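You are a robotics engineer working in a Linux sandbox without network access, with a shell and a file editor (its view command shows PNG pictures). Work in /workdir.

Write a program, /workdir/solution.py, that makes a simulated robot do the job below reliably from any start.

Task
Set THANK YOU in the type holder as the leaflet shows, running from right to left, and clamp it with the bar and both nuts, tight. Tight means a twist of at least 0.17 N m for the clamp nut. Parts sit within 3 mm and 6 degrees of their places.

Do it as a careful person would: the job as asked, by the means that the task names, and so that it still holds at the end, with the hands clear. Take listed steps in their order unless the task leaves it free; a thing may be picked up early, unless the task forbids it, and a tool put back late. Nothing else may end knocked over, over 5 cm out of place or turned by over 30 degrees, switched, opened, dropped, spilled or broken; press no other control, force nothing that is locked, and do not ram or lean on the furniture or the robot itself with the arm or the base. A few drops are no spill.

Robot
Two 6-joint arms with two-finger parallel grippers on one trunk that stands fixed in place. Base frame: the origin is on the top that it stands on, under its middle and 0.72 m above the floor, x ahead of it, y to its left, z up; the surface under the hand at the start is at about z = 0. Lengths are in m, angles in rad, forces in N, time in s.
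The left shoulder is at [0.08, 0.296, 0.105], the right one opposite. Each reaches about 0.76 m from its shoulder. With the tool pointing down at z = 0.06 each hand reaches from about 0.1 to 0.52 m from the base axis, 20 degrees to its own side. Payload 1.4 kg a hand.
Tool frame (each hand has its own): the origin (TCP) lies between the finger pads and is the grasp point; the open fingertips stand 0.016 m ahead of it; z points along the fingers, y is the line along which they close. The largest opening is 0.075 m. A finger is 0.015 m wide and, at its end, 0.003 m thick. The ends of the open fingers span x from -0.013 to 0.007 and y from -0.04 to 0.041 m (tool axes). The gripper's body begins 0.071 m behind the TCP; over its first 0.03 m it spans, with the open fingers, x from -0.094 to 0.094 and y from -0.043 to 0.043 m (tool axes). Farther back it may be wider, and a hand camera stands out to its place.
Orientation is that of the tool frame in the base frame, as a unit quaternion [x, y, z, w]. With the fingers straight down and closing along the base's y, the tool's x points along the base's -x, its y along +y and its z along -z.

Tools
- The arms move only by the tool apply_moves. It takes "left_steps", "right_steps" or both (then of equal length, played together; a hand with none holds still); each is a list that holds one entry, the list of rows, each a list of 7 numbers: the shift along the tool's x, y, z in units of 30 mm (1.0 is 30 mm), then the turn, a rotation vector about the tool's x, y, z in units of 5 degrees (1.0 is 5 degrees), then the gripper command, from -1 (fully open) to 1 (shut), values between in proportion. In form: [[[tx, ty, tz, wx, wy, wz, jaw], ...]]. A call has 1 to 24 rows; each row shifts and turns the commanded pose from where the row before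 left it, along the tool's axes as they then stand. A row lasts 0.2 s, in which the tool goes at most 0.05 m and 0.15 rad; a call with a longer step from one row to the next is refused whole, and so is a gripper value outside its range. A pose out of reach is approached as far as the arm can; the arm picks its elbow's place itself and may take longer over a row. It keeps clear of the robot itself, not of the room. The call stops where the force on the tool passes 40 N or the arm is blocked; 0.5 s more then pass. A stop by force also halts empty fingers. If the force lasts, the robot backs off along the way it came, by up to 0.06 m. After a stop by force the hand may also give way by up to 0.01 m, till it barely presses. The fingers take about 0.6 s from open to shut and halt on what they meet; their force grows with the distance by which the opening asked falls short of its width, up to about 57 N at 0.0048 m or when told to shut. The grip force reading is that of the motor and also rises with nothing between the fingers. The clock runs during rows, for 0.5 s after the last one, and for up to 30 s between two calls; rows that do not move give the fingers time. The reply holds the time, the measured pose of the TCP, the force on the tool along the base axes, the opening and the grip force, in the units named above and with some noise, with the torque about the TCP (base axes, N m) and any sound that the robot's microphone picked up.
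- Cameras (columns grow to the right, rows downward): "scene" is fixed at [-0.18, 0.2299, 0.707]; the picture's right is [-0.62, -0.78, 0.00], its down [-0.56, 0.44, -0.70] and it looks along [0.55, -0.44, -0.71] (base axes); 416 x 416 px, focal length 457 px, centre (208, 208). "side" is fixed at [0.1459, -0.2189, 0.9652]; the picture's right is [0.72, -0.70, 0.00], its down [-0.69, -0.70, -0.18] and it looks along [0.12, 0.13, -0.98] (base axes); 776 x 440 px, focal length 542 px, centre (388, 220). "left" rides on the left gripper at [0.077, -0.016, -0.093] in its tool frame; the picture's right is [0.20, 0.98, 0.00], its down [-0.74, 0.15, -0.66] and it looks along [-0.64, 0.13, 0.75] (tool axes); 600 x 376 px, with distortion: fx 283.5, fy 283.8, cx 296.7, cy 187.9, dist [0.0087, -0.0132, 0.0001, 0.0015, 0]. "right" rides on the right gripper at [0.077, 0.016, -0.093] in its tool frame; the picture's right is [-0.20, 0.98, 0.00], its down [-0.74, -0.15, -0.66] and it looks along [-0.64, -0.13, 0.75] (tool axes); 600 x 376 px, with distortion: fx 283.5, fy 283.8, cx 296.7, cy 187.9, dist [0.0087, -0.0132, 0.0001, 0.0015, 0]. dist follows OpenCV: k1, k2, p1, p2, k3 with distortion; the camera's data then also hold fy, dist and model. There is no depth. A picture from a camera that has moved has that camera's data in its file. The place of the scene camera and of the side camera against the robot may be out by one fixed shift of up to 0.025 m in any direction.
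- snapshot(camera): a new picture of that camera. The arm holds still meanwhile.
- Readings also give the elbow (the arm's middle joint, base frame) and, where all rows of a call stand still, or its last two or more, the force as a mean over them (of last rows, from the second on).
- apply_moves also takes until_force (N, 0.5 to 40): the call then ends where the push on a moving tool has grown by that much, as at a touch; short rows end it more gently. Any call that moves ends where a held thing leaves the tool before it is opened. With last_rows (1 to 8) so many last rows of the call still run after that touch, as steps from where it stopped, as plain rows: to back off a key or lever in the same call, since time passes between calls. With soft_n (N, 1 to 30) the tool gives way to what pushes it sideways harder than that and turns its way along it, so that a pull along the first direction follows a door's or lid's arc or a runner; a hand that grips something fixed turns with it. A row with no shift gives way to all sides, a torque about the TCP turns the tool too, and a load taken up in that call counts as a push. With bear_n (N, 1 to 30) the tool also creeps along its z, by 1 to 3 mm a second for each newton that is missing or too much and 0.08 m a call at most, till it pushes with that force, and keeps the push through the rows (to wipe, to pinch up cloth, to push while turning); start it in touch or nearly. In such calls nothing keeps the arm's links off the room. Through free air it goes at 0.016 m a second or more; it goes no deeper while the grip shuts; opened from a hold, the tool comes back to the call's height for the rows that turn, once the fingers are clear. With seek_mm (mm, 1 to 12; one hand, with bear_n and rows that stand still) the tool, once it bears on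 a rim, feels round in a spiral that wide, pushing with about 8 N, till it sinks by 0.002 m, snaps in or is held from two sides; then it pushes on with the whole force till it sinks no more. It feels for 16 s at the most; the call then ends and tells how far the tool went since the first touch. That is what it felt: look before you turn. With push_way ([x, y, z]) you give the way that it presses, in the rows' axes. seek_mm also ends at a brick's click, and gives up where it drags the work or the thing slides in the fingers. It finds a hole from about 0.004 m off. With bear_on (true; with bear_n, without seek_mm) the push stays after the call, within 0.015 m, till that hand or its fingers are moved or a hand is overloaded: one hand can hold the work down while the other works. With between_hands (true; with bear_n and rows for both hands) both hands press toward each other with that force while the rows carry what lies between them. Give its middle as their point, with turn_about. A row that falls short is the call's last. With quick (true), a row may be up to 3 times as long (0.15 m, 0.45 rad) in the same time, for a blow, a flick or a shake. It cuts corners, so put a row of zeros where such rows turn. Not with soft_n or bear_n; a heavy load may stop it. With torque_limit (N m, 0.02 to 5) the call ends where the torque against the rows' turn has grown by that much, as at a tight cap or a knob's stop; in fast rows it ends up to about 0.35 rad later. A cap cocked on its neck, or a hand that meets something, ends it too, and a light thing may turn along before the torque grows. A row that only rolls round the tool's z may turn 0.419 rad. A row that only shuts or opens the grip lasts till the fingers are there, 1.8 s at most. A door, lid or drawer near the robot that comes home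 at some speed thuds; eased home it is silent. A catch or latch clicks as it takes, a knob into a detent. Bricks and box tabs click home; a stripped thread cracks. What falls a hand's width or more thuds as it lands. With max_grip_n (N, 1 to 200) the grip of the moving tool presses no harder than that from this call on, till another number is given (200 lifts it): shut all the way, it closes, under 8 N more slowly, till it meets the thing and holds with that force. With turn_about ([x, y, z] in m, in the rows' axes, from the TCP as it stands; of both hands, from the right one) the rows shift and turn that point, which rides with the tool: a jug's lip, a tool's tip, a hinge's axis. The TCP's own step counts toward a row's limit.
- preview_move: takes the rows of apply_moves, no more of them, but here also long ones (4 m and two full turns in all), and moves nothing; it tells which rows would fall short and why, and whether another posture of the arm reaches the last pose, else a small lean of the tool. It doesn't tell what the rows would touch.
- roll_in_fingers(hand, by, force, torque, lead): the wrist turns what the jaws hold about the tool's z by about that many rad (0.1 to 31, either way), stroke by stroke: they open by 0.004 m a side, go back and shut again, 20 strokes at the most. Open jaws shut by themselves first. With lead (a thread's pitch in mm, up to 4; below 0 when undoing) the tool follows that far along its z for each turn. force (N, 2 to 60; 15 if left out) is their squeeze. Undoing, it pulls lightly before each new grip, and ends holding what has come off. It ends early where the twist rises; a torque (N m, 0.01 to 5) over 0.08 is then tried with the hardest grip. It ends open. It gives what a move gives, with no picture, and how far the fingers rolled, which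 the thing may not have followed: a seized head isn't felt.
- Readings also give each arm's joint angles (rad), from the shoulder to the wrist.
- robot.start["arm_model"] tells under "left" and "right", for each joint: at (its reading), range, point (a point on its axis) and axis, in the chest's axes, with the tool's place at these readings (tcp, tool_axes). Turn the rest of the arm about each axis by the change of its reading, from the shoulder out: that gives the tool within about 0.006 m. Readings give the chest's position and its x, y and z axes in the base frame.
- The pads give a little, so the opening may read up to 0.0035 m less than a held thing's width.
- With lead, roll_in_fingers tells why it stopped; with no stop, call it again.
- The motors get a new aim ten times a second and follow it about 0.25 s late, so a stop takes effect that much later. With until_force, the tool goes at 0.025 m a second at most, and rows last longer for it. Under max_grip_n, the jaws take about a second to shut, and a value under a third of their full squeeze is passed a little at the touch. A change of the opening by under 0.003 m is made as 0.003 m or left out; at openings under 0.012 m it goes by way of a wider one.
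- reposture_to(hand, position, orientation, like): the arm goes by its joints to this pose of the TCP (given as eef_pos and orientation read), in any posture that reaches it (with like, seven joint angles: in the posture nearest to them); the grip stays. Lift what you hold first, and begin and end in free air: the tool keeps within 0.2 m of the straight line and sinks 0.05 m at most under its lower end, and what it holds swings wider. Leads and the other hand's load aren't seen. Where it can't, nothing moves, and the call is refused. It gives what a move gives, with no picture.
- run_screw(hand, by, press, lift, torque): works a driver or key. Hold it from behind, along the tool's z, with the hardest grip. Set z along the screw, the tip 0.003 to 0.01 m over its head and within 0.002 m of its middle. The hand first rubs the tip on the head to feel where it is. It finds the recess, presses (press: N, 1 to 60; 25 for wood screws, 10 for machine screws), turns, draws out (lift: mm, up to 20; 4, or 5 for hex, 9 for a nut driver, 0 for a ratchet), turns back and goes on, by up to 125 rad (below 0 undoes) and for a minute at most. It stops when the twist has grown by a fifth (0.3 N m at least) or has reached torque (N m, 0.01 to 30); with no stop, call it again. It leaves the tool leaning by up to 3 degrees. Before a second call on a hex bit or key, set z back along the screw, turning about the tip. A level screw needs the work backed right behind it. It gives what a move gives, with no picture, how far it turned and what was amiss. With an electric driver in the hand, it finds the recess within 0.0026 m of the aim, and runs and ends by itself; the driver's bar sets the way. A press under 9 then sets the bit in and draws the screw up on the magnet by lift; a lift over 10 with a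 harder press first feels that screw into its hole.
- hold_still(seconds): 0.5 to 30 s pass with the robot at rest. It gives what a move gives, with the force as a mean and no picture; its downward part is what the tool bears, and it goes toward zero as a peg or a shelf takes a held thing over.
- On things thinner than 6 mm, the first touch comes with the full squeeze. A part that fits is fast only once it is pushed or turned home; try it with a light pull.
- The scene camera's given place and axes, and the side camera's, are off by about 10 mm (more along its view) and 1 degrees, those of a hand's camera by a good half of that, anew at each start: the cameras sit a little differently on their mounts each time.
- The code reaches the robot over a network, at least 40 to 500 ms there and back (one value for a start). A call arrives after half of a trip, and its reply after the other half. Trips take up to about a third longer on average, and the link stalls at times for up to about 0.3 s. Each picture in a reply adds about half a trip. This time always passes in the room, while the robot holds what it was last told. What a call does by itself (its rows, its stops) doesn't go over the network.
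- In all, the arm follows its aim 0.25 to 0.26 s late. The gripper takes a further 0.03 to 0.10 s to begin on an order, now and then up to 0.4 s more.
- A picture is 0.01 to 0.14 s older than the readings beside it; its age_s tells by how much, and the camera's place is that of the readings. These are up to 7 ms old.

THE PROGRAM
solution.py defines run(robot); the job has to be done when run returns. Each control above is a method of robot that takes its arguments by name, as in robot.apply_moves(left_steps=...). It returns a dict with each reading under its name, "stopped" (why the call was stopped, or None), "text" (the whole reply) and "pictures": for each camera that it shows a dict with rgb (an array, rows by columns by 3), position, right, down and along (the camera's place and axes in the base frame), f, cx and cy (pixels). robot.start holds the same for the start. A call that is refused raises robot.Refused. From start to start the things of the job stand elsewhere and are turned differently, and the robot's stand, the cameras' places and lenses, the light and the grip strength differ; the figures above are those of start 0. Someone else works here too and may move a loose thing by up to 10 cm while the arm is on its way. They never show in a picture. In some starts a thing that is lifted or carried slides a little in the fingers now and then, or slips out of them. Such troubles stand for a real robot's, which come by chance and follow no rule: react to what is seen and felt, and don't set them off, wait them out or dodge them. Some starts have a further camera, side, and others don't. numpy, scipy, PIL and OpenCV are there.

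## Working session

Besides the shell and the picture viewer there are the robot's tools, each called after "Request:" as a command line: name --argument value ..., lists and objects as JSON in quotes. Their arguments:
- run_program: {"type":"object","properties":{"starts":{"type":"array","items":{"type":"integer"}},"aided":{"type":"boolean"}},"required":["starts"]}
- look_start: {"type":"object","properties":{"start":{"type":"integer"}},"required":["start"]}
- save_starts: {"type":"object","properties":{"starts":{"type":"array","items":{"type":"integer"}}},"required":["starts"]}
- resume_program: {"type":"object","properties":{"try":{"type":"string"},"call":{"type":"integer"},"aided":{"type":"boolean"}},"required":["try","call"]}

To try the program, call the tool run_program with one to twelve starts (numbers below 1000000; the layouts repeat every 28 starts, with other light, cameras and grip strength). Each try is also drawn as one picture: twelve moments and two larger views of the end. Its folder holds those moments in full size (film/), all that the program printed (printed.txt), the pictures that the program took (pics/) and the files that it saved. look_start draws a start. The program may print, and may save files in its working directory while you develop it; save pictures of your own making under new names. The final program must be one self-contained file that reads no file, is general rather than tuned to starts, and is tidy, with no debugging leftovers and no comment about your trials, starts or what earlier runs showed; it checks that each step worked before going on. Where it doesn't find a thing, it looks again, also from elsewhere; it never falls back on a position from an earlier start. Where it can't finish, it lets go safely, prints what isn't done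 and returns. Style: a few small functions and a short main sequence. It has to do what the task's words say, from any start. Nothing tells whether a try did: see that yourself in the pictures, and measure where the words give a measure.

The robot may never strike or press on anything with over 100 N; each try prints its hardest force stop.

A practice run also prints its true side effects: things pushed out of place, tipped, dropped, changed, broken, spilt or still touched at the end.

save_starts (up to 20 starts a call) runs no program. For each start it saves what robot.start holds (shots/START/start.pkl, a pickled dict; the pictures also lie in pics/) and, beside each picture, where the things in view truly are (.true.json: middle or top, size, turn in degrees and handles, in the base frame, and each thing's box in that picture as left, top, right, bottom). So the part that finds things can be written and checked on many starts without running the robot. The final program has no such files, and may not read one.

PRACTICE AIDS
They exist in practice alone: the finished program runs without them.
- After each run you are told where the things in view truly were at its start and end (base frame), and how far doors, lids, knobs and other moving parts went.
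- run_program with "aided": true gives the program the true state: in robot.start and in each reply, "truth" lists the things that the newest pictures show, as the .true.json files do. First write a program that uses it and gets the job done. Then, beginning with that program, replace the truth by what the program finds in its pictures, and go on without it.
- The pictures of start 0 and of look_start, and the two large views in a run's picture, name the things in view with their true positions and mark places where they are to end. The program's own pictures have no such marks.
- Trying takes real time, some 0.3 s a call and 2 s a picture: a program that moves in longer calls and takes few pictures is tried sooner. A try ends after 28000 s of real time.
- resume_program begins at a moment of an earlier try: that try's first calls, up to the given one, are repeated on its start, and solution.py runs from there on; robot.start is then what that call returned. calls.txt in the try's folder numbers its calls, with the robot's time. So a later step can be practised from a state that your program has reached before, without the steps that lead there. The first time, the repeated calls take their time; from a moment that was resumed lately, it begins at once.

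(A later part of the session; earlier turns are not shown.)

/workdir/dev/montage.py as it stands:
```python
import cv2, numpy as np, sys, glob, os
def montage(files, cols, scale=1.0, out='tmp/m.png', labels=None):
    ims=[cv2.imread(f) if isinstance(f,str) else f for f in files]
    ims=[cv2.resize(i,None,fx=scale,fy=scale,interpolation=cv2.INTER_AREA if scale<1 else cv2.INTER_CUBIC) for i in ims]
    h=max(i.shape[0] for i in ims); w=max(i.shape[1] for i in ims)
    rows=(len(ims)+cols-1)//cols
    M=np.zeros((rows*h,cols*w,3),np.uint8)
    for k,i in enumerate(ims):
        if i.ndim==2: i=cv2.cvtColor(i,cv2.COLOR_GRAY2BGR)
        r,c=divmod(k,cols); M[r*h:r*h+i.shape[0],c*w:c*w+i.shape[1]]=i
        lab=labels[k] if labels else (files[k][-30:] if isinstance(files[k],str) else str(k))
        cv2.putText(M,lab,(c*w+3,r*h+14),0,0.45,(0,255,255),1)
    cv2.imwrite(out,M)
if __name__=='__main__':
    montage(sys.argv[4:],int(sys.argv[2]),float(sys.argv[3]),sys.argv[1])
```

View /workdir/tmp/m.png

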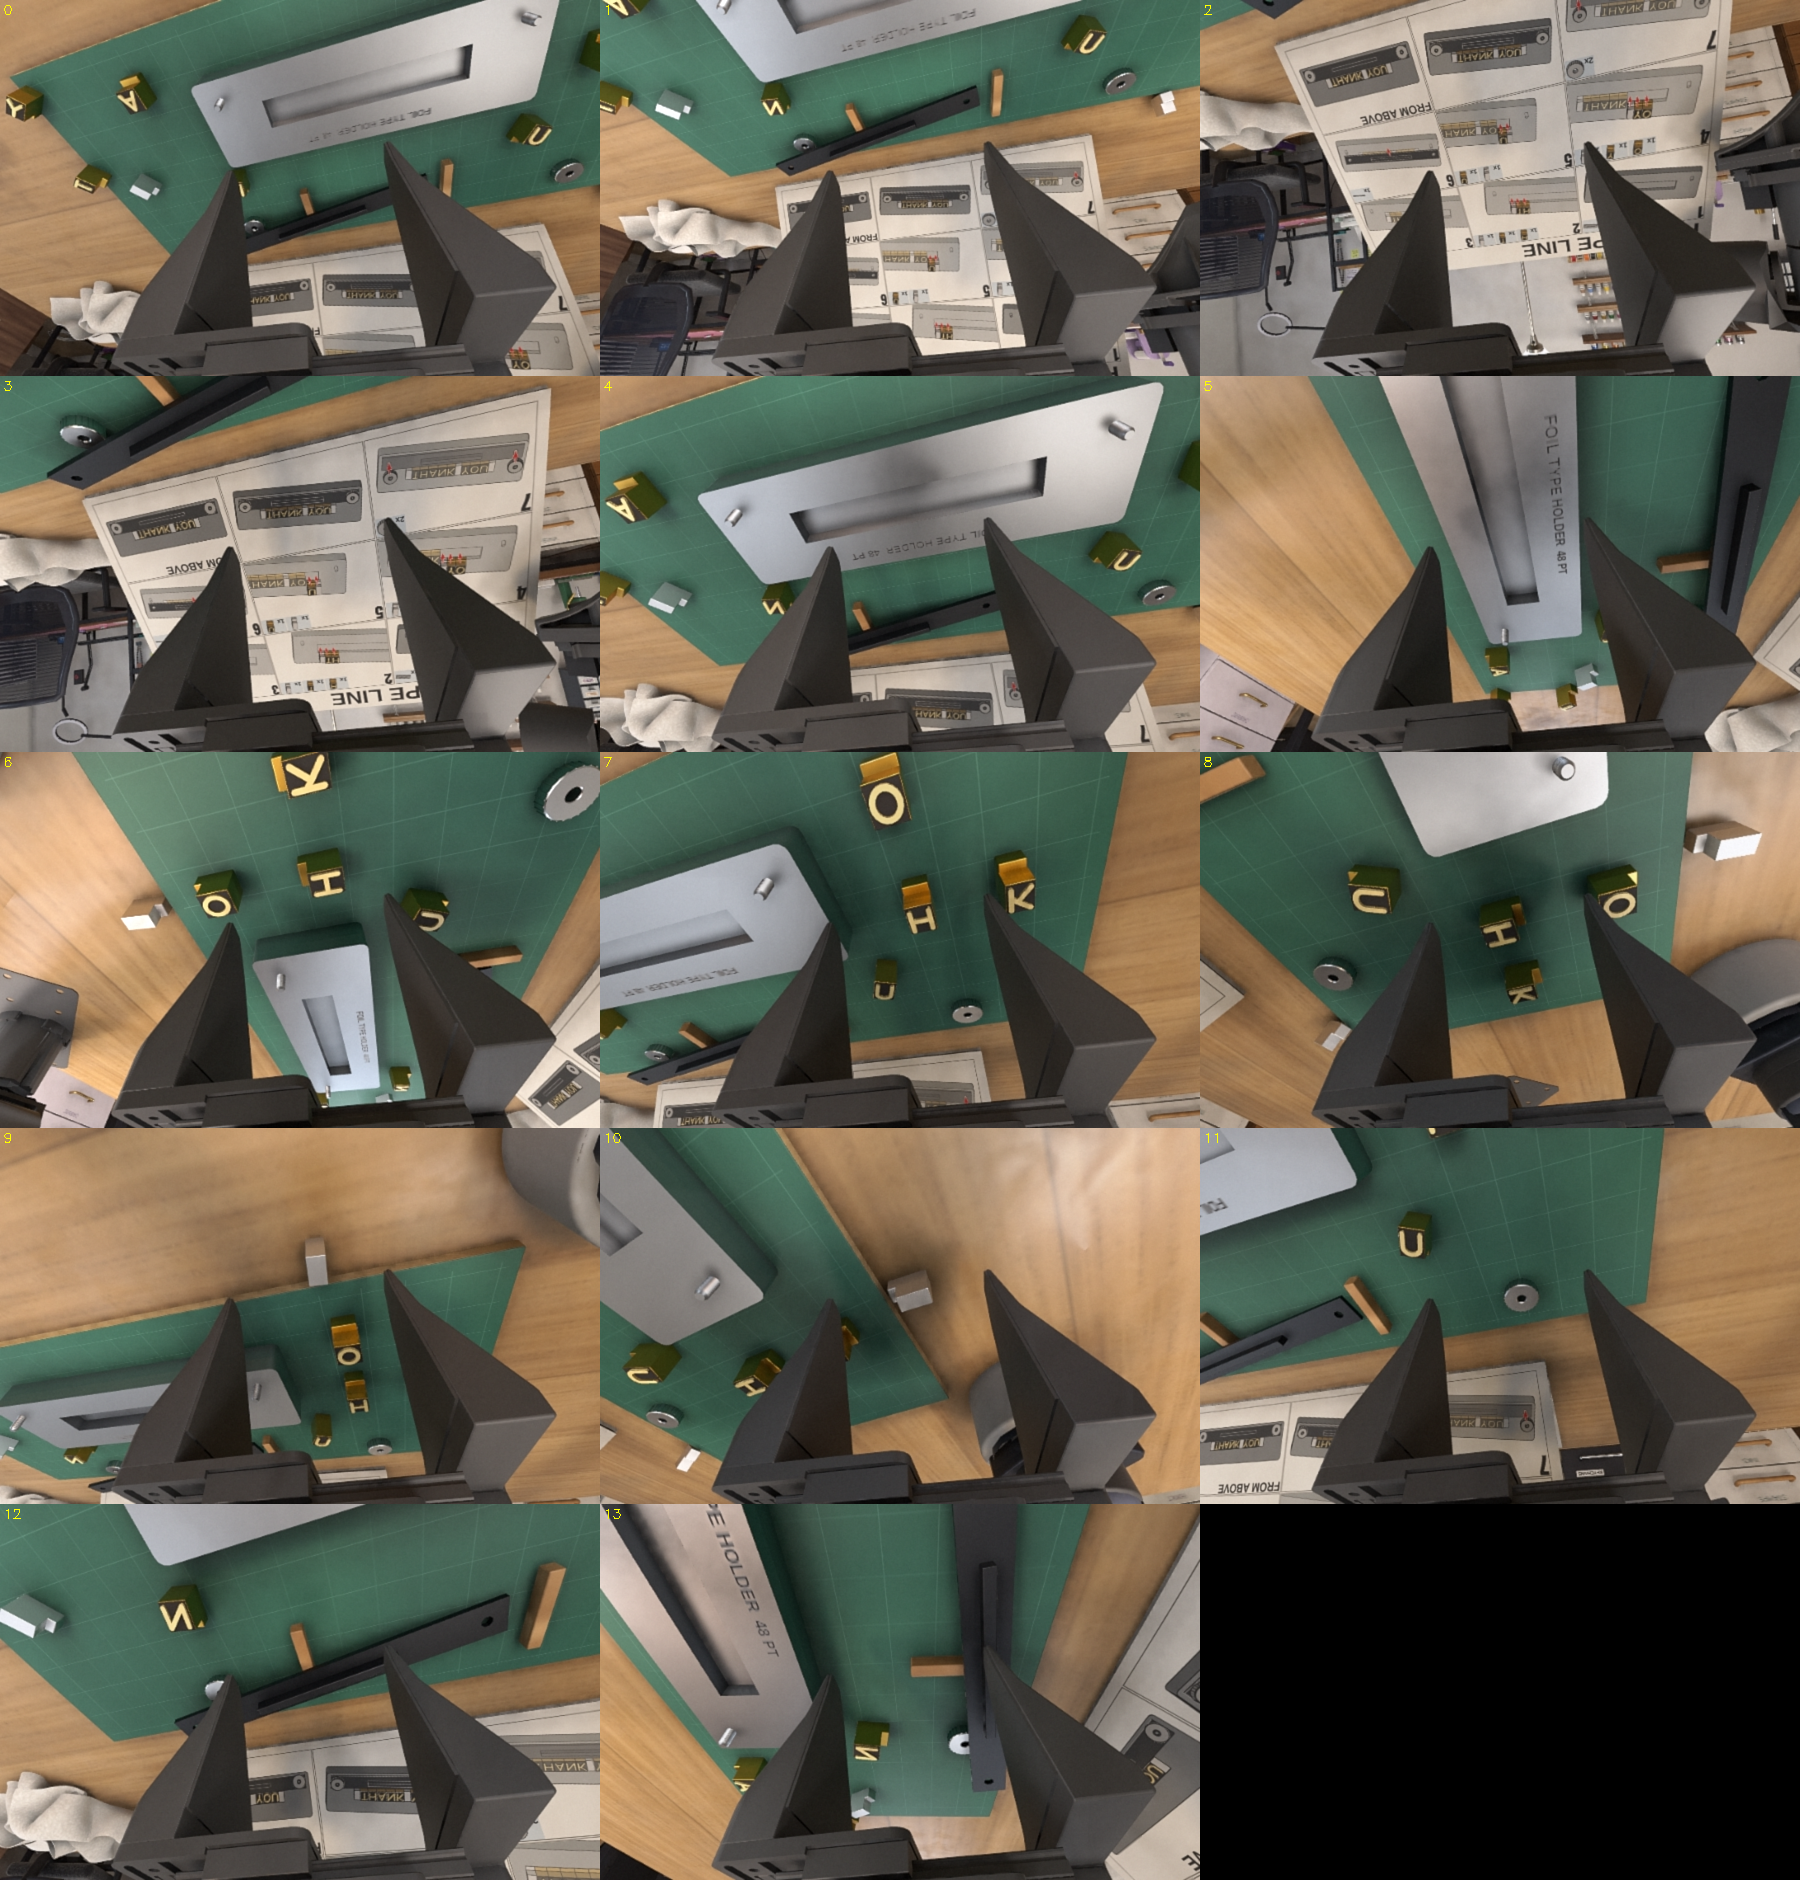

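```bash
cd /workdir/runs/005_start0/pics; python3 - <<'E'
import cv2,sys,numpy as np
a=cv2.imread('007_right.png')[::-1,::-1]; b=cv2.imread('009_right.png')[::-1,::-1]
a=cv2.resize(a[90:376,60:540],None,fx=2.6,fy=2.6,interpolation=cv2.INTER_CUBIC)
b=cv2.resize(b[30:370,40:520],None,fx=2.6,fy=2.6,interpolation=cv2.INTER_CUBIC)
cv2.imwrite('/workdir/tmp/a.png',np.vstack([a,b]))
sys.path.insert(0,'/workdir/dev')
from montage import montage
def crop(f,x,y,s=45): 
    i=cv2.imread(f); i=cv2.copyMakeBorder(i,s,s,s,s,0); return i[y:y+2*s,x:x+2*s]
montage([crop('017_right.png',305,35),crop('017_right.png',322,122),crop('017_right.png',218,142),crop('017_right.png',565,45),
crop('020_right.png',285,42),crop('020_right.png',415,130),crop('022_right.png',522,88),crop('022_right.png',175,138),
crop('022_right.png',365,25),crop('030_right.png',310,163),crop('038_right.png',35,110),crop('038_right.png',183,105)],4,3.5,'/workdir/tmp/b.png')
E
```

```text
(no output)
```

View /workdir/tmp/a.png

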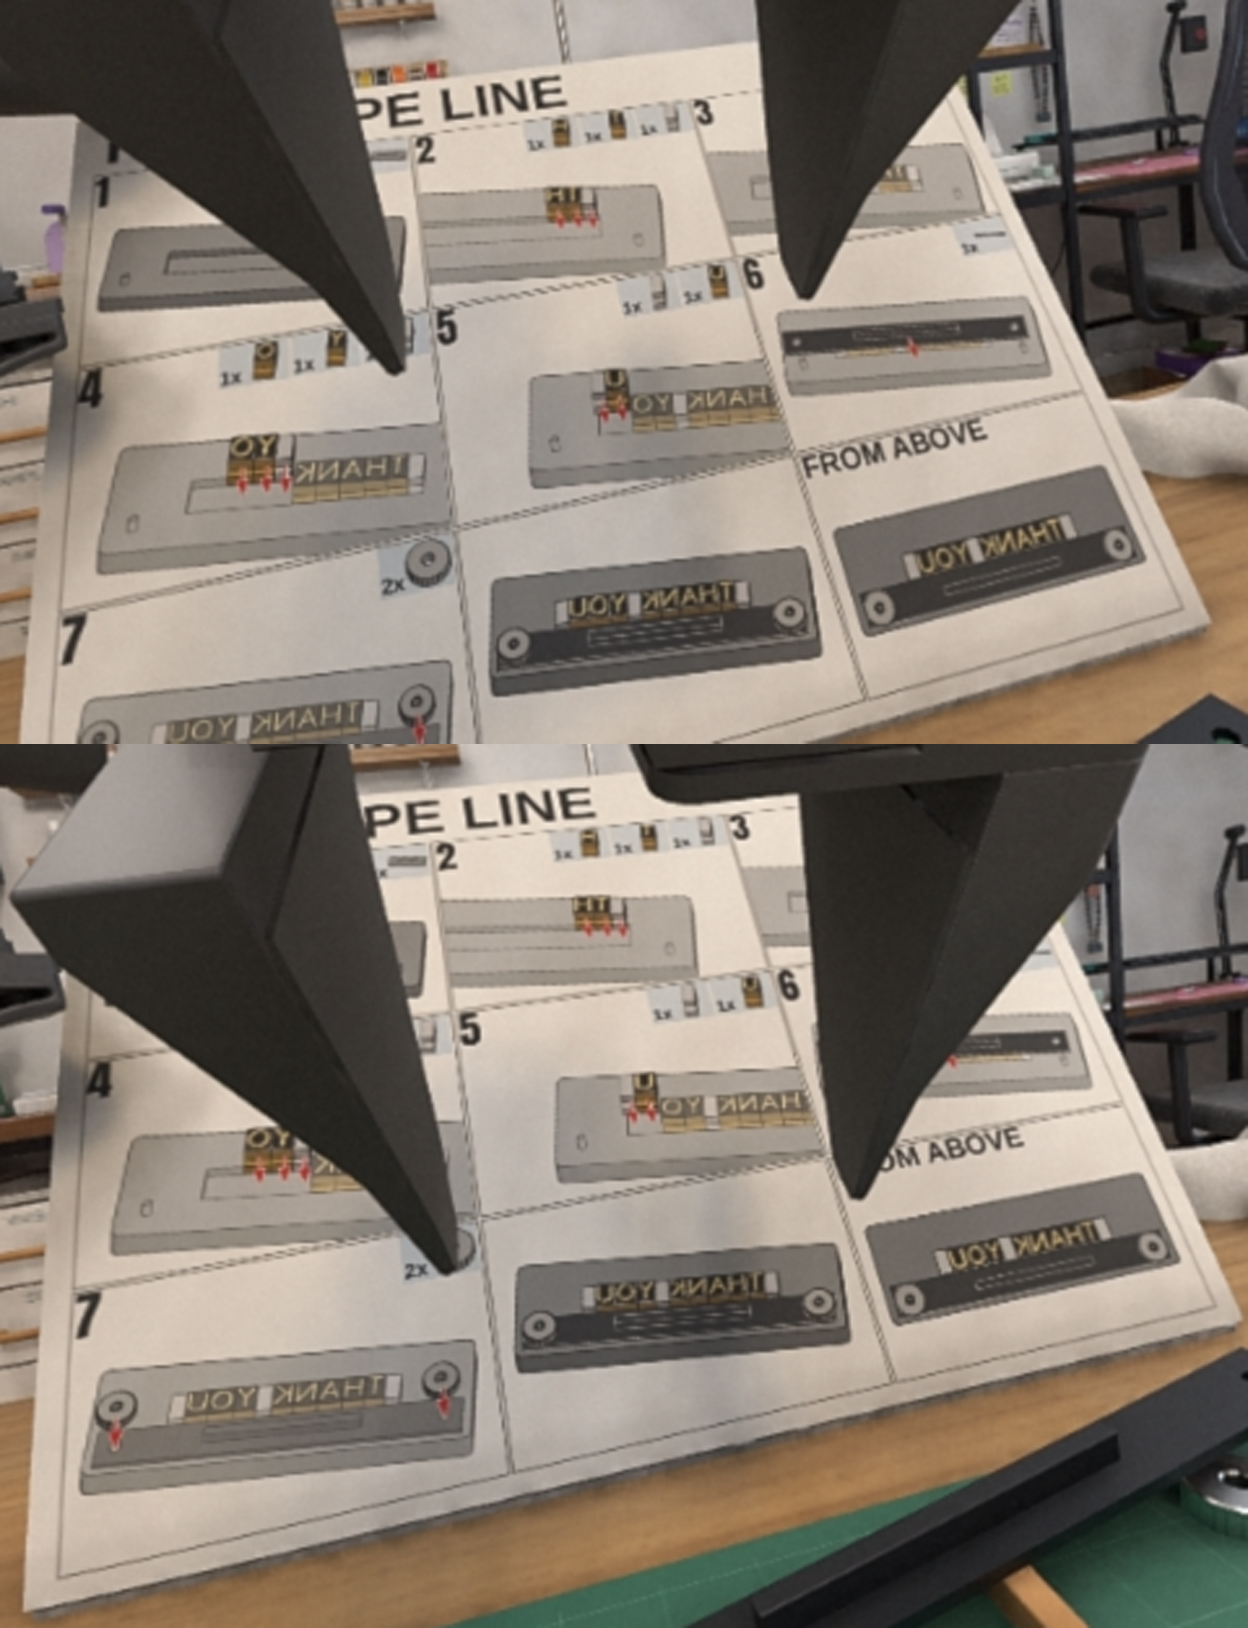

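View /workdir/tmp/b.png

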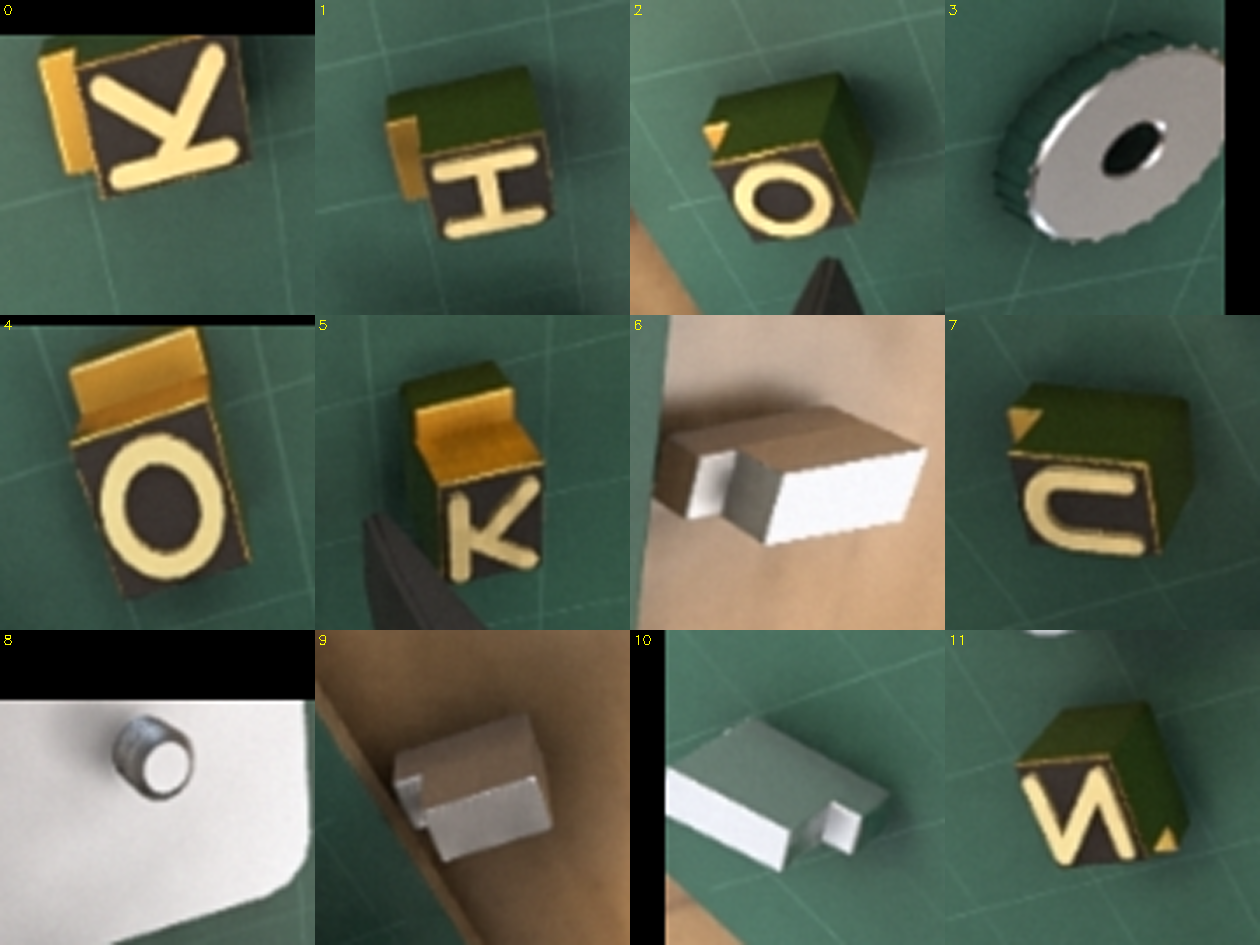

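```bash
cd /workdir; which gcc cc clang g++ tcc rustc go; pip list 2>/dev/null | head -30; cat > dev/kin.py <<'E'
import numpy as np
from scipy.spatial.transform import Rotation as Rot
def T(R=np.eye(3),p=(0,0,0)):
    M=np.eye(4);M[:3,:3]=R;M[:3,3]=p;return M
def rv(v): return Rot.from_rotvec(v).as_matrix()
def pose(r,h): return T(Rot.from_quat(r[h+'_orientation']).as_matrix(),r[h+'_eef_pos'])
def joints(r,h): return np.delete(r[h+'_joint angles'],2)
def down(yaw,pitch=0,roll=0):
    return Rot.from_euler('z',yaw,degrees=True).as_matrix()@np.diag([-1.,1,-1])@Rot.from_euler('yx',[pitch,roll],degrees=True).as_matrix()
def ortho(R):
    u,_,v=np.linalg.svd(R);return u@v
def err(A,B): return np.r_[A[:3,3]-B[:3,3],Rot.from_matrix(A[:3,:3]@B[:3,:3].T).as_rotvec()]
class Kin:
    def __init__(s,start,h):
        m=start['arm_model'][h]; c=np.array(start['chest position'])
        d=lambda k:np.delete(np.array(m[k],float),2,0)
        s.at=d('at');s.range=d('range');s.pt=d('point')+c;s.ax=d('axis');s.ax/=np.linalg.norm(s.ax,axis=1)[:,None]
        s.tool=T(ortho(np.array(m['tool_axes']).T),np.array(m['tcp'])+c)
    def fk(s,q,jac=False):
        M=np.eye(4);A=[];P=[]
        for a,p,d in zip(s.ax,s.pt,q-s.at):
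            A.append(M[:3,:3]@a);P.append(M[:3,:3]@p+M[:3,3])
            R=rv(a*d);M=M@T(R,p-R@p)
        M=M@s.tool
        if not jac: return M
        A=np.array(A);P=np.array(P)
        return M,np.vstack([np.cross(A,M[:3,3]-P).T,A.T])
    def ik(s,G,q):
        q=np.array(q,float)
        for i in range(60):
            M,J=s.fk(q,True);e=err(G,M)
            if np.abs(e).max()<1e-6:break
            d=np.linalg.solve(J.T@J+1e-5*np.eye(6),J.T@e);q=q+d*min(1,0.4/np.abs(d).max())
        return q
def rows(A,B,jaw,step=0.03,turn=0.14):
    R=A[:3,:3];d=B[:3,3]-A[:3,3]
    v=Rot.from_matrix(R.T@B[:3,:3]).as_rotvec()
    n=max(1,int(np.ceil(max(np.linalg.norm(d)/step,np.linalg.norm(v)/turn))))
    return [[float(x) for x in (*((R@rv(v*k/n)).T@d/n/0.03),*(v/n/np.radians(5)),jaw)] for k in range(n)]
class Hand:
    def __init__(s,robot,h,log):
        s.rb=robot;s.h=h;s.r=robot.start;s.cmd=pose(s.r,h);s.jaw=-1;s.log=log
        if 'arm_model' in robot.start: s.k=Kin(robot.start,h)
    def go(s,G,jaw=None,still=0,**kw):
        if jaw is not None:s.jaw=jaw
        rs=rows(s.cmd,G,s.jaw)+[[0]*6+[s.jaw]]*still
        for i in range(0,len(rs),24): s.r=s.rb.apply_moves(**{s.h+'_steps':[rs[i:i+24]]},**kw)
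        s.cmd=G;s.log.append(dict(kind='move',hand=s.h,cmd=G,jaw=s.jaw,r={k:v for k,v in s.r.items() if k!='pictures'}))
        return s.r
    def snap(s,cam=None):
        q=s.rb.snapshot(camera=cam or s.h)
        s.log.append(dict(kind='pic',hand=s.h,cam=cam or s.h,cmd=s.cmd,jaw=s.jaw,r={k:v for k,v in s.r.items() if k!='pictures'},pic=q['pictures'][cam or s.h],truth=q.get('truth')))
E
cat > solution.py <<'E'
import sys,pickle
sys.path.insert(0,'/workdir/dev')
from kin import *
def run(robot):
    log=[dict(kind='start',r=robot.start)]
    R=Hand(robot,'right',log);L=Hand(robot,'left',log)
    L.go(T(down(-90,-25),[0.24,0.10,0.12]))
    for jaw in (-1,1):
        for yaw in (0,45,90,135):
            R.go(T(down(yaw),[0.24,-0.06,0.10]),jaw,still=2)
            L.snap()
            if yaw==0:R.snap()
    L.go(T(down(0),[0.28,0.28,0.13]))
    R.go(T(down(45),[0.3,-0.12,0.12]),0,still=2);R.snap()
    R.go(R.cmd,-0.5,still=2);R.snap()
    R.go(R.cmd,0.5,still=2);R.snap()
    R.go(R.cmd,-1,still=2);R.snap()
    q0=R.k.ik(R.cmd,joints(R.r,'right'))
    for j in range(6):
        for d in (5,5.3,5.6,5.6,4.6,3.6,2.6,1.6,0,-5,-5.3,-3,-1,0):
            q=q0.copy();q[j]+=np.radians(d)*(1 if j>2 else 0.6)
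            R.go(R.k.fk(q))
            print(j,d,np.degrees(R.k.ik(pose(R.r,'right'),q)-q0).round(2),R.r['right_ft_force'])
            if d in(5.6,-5.3,0,1.6):R.snap()
    pickle.dump(log,open('log.pkl','wb'))
E
```

```text
which: no gcc in (/usr/local/sbin:/usr/local/bin:/usr/sbin:/usr/bin:/sbin:/bin)
which: no cc in (/usr/local/sbin:/usr/local/bin:/usr/sbin:/usr/bin:/sbin:/bin)
which: no clang in (/usr/local/sbin:/usr/local/bin:/usr/sbin:/usr/bin:/sbin:/bin)
which: no g++ in (/usr/local/sbin:/usr/local/bin:/usr/sbin:/usr/bin:/sbin:/bin)
which: no tcc in (/usr/local/sbin:/usr/local/bin:/usr/sbin:/usr/bin:/sbin:/bin)
which: no rustc in (/usr/local/sbin:/usr/local/bin:/usr/sbin:/usr/bin:/sbin:/bin)
which: no go in (/usr/local/sbin:/usr/local/bin:/usr/sbin:/usr/bin:/sbin:/bin)
```

Request:
run_program --starts '[17]'

```text
start 17: the program ran to its end; ended at 121 s after 148 calls; force stops 0; side effects: none; picture: runs/006_start17/film.png
truly, at the start (base frame, m): type holder middle [0.295, -0.095, 0.025], turned -45.0 degrees; blank spacer middle [0.109, 0.03, 0.018], turned -45.0 degrees; letter t type middle [0.573, -0.242, 0.012], turned 97.0 degrees; letter h type middle [0.187, 0.037, 0.02], turned -45.0 degrees; letter a type middle [0.389, -0.226, 0.02], turned 52.0 degrees; letter n type middle [0.48, -0.197, 0.02], turned -25.0 degrees; letter k type middle [0.152, 0.073, 0.02], turned -45.0 degrees; blank spacer middle [0.194, 0.115, 0.018], turned -45.0 degrees; letter y type middle [0.421, -0.28, 0.02], turned -45.0 degrees; letter o type middle [0.148, -0.031, 0.02], turned -155.0 degrees; letter u type middle [0.276, 0.047, 0.02], turned 47.0 degrees; blank spacer middle [0.54, -0.203, 0.018], turned -112.0 degrees; clamp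 bar middle [0.418, 0.057, 0.006], turned -47.0 degrees; clamp nut middle [0.263, 0.131, 0.012], turned -45.0 degrees; clamp nut middle [0.521, -0.126, 0.012], turned -45.0 degrees; foil type project board middle [0.327, -0.063, 0.009], turned -45.0 degrees
truly, at the end (base frame, m): type holder middle [0.295, -0.095, 0.025], turned -45.0 degrees; blank spacer middle [0.109, 0.03, 0.018], turned -45.0 degrees; letter t type middle [0.573, -0.242, 0.012], turned 97.0 degrees; letter h type middle [0.187, 0.037, 0.02], turned -45.0 degrees; letter a type middle [0.389, -0.226, 0.02], turned 52.0 degrees; letter n type middle [0.48, -0.197, 0.02], turned -25.0 degrees; letter k type middle [0.152, 0.073, 0.02], turned -45.0 degrees; blank spacer middle [0.194, 0.115, 0.018], turned -45.0 degrees; letter y type middle [0.421, -0.28, 0.02], turned -45.0 degrees; letter o type middle [0.148, -0.031, 0.02], turned -155.0 degrees; letter u type middle [0.276, 0.047, 0.02], turned 47.0 degrees; blank spacer middle [0.54, -0.203, 0.018], turned -112.0 degrees; clamp bar middle [0.418, 0.057, 0.006], turned -47.0 degrees; clamp nut middle [0.263, 0.131, 0.012], turned -45.0 degrees; clamp nut middle [0.521, -0.126, 0.012], turned -45.0 degrees; foil type project board middle [0.327, -0.063, 0.009], turned -45.0 degrees
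[0.2, 0.5, 1.7]
3 3.6 [  5.85 -28.15  28.33  -0.48  -4.61  91.4 ] [1.1, 0.7, 2.6]
3 2.6 [  5.67 -28.1   28.26  -0.39  -3.95  91.32] [-0.5, 2.0, 2.0]
3 1.6 [  5.25 -28.04  28.25  -0.32  -2.87  91.11] [0.8, 2.1, 1.9]
3 0 [  4.76 -28.1   28.36  -0.3   -1.44  90.61] [-0.7, 0.9, 1.5]
3 -5 [  3.23 -28.15  28.37  -0.38   3.17  88.97] [0.1, 2.2, 2.0]
3 -5.3 [  3.11 -28.12  28.34  -0.48   4.04  88.74] [0.0, 2.1, 1.9]
3 -3 [  3.32 -28.06  28.41  -0.53   3.68  88.81] [1.8, 1.0, 2.9]
3 -1 [  4.03 -28.11  28.45  -0.6    2.2   89.16] [1.7, -0.3, 0.6]
3 0 [  4.18 -28.18  28.52  -0.71   0.96  89.42] [1.3, -0.6, 1.8]
4 5 [  4.22 -27.63  28.55   2.4    0.58  89.51] [-0.5, -3.2, -1.5]
4 5.3 [  4.26 -27.34  28.5    2.93   0.59  89.56] [-1.3, -3.7, -1.8]
4 5.6 [  4.2  -27.22  28.52   3.46   0.56  89.5 ] [-0.7, -3.6, -1.6]
4 5.6 [  4.18 -27.16  28.5    3.58   0.51  89.48] [-1.6, -3.0, -1.3]
4 4.6 [  4.33 -27.25  28.54   3.46   0.56  89.37] [-2.1, -4.1, -1.5]
4 3.6 [  4.25 -27.27  28.54   3.29   0.45  89.44] [-1.3, -1.5, -0.9]
4 2.6 [  4.41 -27.37  28.5    2.19   0.57  89.66] [2.2, 0.2, 1.7]
4 1.6 [  4.33 -27.31  28.41   1.3    0.61  89.59] [1.7, 2.0, 1.8]
4 0 [  4.39 -27.23  28.4   -0.11   0.68  89.64] [3.2, 1.6, 2.7]
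4 -5 [  4.27 -28.68  29.24  -4.11   0.6   89.53] [4.2, 2.6, 3.2]
4 -5.3 [  4.29 -28.66  29.46  -5.28   0.64  89.65] [3.2, 3.6, 2.1]
4 -3 [  4.41 -28.69  29.56  -4.78   0.55  89.67] [1.8, 0.1, 0.7]
4 -1 [  4.45 -28.69  29.53  -2.9    0.48  89.68] [0.5, -0.6, -1.2]
4 0 [  4.33 -28.56  29.55  -1.97   0.39  89.57] [-1.0, -1.9, -1.7]
5 5 [  4.37 -28.54  29.55  -1.57   0.37  93.41] [-0.6, -1.9, -1.3]
5 5.3 [  4.24 -28.59  29.58  -1.65   0.32  94.26] [-0.2, -2.7, -1.1]
5 5.6 [  4.45 -28.67  29.62  -1.66   0.43  95.1 ] [-0.5, -2.1, -1.7]
5 5.6 [  4.32 -28.61  29.59  -1.64   0.33  95.  ] [0.4, -1.5, 0.3]
5 4.6 [  4.31 -28.64  29.59  -1.61   0.33  95.  ] [-1.3, -0.7, -1.4]
5 3.6 [  4.35 -28.53  29.52  -1.55   0.37  94.38] [-0.5, -1.0, -1.3]
5 2.6 [  4.27 -28.65  29.62  -1.63   0.32  93.32] [-0.6, -0.7, -0.5]
5 1.6 [  4.27 -28.63  29.6   -1.64   0.31  92.45] [-1.8, -1.5, -1.3]
5 0 [  4.4  -28.56  29.48  -1.54   0.46  90.98] [0.1, -0.6, -1.5]
5 -5 [  4.29 -28.71  29.62  -1.65   0.38  86.38] [-1.2, -0.2, -2.4]
5 -5.3 [  4.32 -28.72  29.63  -1.64   0.37  85.53] [0.3, -1.5, -0.5]
5 -3 [  4.31 -28.7   29.61  -1.65   0.37  85.92] [-1.0, -1.5, -1.0]
5 -1 [  4.43 -28.72  29.63  -1.64   0.39  87.97] [0.5, -0.8, -0.5]
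5 0 [  4.44 -28.56  29.52  -1.59   0.45  89.21] [-0.5, -3.2, -1.6]
```

```bash
cd /workdir/runs/006_start17; python3 - <<'E'
import pickle,cv2,sys
sys.path.insert(0,'/workdir/dev')
from montage import montage
from kin import *
L=pickle.load(open('log.pkl','rb'))
for e in L[1:28]:
    if e['kind']=='move':
        r=e['r'];h=e['hand']
        x=err(pose(r,h),e['cmd'])
        print(h,r['time_s'],(x[:3]*1000).round(1),np.degrees(x[3:]).round(1),r['stopped'],r[h+'_joint angles'],r[h+'_gripper_width'],[l for l in r['text'].split('\n') if not l.startswith(('left_','right_','chest','time'))],[k for k in r if not k.startswith(('left_','right_','chest','time'))][2:])
ims=[e['pic']['rgb'][::-1,::-1,::-1].copy() for e in L if e['kind']=='pic' and e['cam']=='left']
montage(ims,3,1.0,'/workdir/tmp/m.png')
E
```

```text
left 3.0 [-4.   7.3  0.1] [1.1 0.5 2. ] None [0.754, -0.199, 0.0, 2.021, 1.019, 1.278, -0.735] 0.075 ["left joints allow a turn about the tool's z of: [1.222, -2.967]"] ["left joints allow a turn about the tool's z of"]
right 6.1 [-2.8 -0.4  1.5] [0.5 0.9 0.7] None [0.819, 0.215, 0.0, 1.684, 1.248, 1.553, 0.806] 0.075 ["right joints allow a turn about the tool's z of: [1.222, -0.698]"] ["right joints allow a turn about the tool's z of"]
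right 9.0 [-3.6 -1.7  0.3] [ 0.6  0.4 -1.1] None [0.906, 0.257, 0.0, 1.632, 1.248, 1.559, 0.14] 0.075 ["right joints allow a turn about the tool's z of: [1.92, 0.0]"] ["right joints allow a turn about the tool's z of"]
right 10.1 [-2.8 -2.3  0.4] [  0.7   0.7 -44.6] None [0.906, 0.257, 0.0, 1.632, 1.248, 1.559, 0.113] 0.075 ['right hand out of reach, approached as far as the arm can: row 1 (row 1: the arm would meet the other arm; short by 0.0 m and 0.105 rad)', "right joints allow a turn about the tool's z of: [1.92, 0.0]"] ['right hand out of reach, approached as far as the arm can', "right joints allow a turn about the tool's z of"]
right 11.3 [-3.2 -2.1  0.4] [  0.2   0.8 -89. ] None [0.909, 0.258, 0.0, 1.63, 1.248, 1.559, 0.106] 0.075 ['right hand out of reach, approached as far as the arm can: row 1 (row 1: the arm would meet the other arm; short by 0.0 m and 0.122 rad)', "right joints allow a turn about the tool's z of: [1.92, 0.0]"] ['right hand out of reach, approached as far as the arm can', "right joints allow a turn about the tool's z of"]
right 15.4 [-1.   0.9 -1. ] [ -0.9   0.9 -71. ] None [0.792, 0.044, 0.0, 1.887, 1.229, 1.559, 2.032] 0.0 ['right hand out of reach, approached as far as the arm can: row 16 (row 16: joint 6 at its end (1 is at the shoulder); short by 0.001 m and 0.14 rad)', "right joints allow a turn about the tool's z of: [0.0, -2.094]"] ['right hand out of reach, approached as far as the arm can', "right joints allow a turn about the tool's z of"]
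right 18.3 [-4.6 -4.1 -0.4] [  0.2   0.8 -73.1] None [0.78, 0.124, 0.0, 1.796, 1.22, 1.559, 1.271] 0.0 ["right joints allow a turn about the tool's z of: [0.698, -1.222]"] ["right joints allow a turn about the tool's z of"]
right 20.8 [-1.  -2.8  0.1] [  0.4   0.8 -73.4] None [0.84, 0.232, 0.0, 1.665, 1.239, 1.559, 0.552] 0.0 ["right joints allow a turn about the tool's z of: [1.571, -0.524]"] ["right joints allow a turn about the tool's z of"]
right 22.8 [-1.1 -2.9  0.6] [  0.6   0.7 -87.2] None [0.908, 0.257, 0.0, 1.632, 1.244, 1.559, 0.073] 0.0 ['right hand out of reach, approached as far as the arm can: row 5 (row 5: the arm would meet the other arm; short by 0.0 m and 0.105 rad)', "right joints allow a turn about the tool's z of: [2.094, 0.0]"] ['right hand out of reach, approached as far as the arm can', "right joints allow a turn about the tool's z of"]
left 26.1 [-1.2 -2.3 -2.8] [-1.3 -0.6 -1.9] None [0.077, -0.042, 0.0, 1.857, 1.316, 1.55, 0.042] 0.075 ["left joints allow a turn about the tool's z of: [2.269, -2.094]"] ["left joints allow a turn about the tool's z of"]
right 29.6 [-112.    -0.7    1.3] [  0.7   0.7 -84.4] None [0.742, -0.202, 0.0, 2.023, 1.309, 1.559, 1.429] 0.0381 ["right joints allow a turn about the tool's z of: [0.524, -3.84]"] ["right joints allow a turn about the tool's z of"]
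right 31.4 [-112.1   -0.7    1. ] [  0.7   0.7 -84.6] None [0.742, -0.202, 0.0, 2.025, 1.309, 1.559, 1.433] 0.0561 ["right joints allow a turn about the tool's z of: [0.524, -3.84]"] ["right joints allow a turn about the tool's z of"]
right 33.3 [-112.1   -0.7    1. ] [  0.7   0.7 -84.6] None [0.742, -0.202, 0.0, 2.025, 1.309, 1.559, 1.435] 0.0189 ["right joints allow a turn about the tool's z of: [0.524, -3.84]"] ["right joints allow a turn about the tool's z of"]
right 35.3 [-112.1   -0.7    1. ] [  0.7   0.7 -84.7] None [0.742, -0.202, 0.0, 2.025, 1.309, 1.559, 1.435] 0.075 ["right joints allow a turn about the tool's z of: [0.524, -3.84]"] ["right joints allow a turn about the tool's z of"]
```

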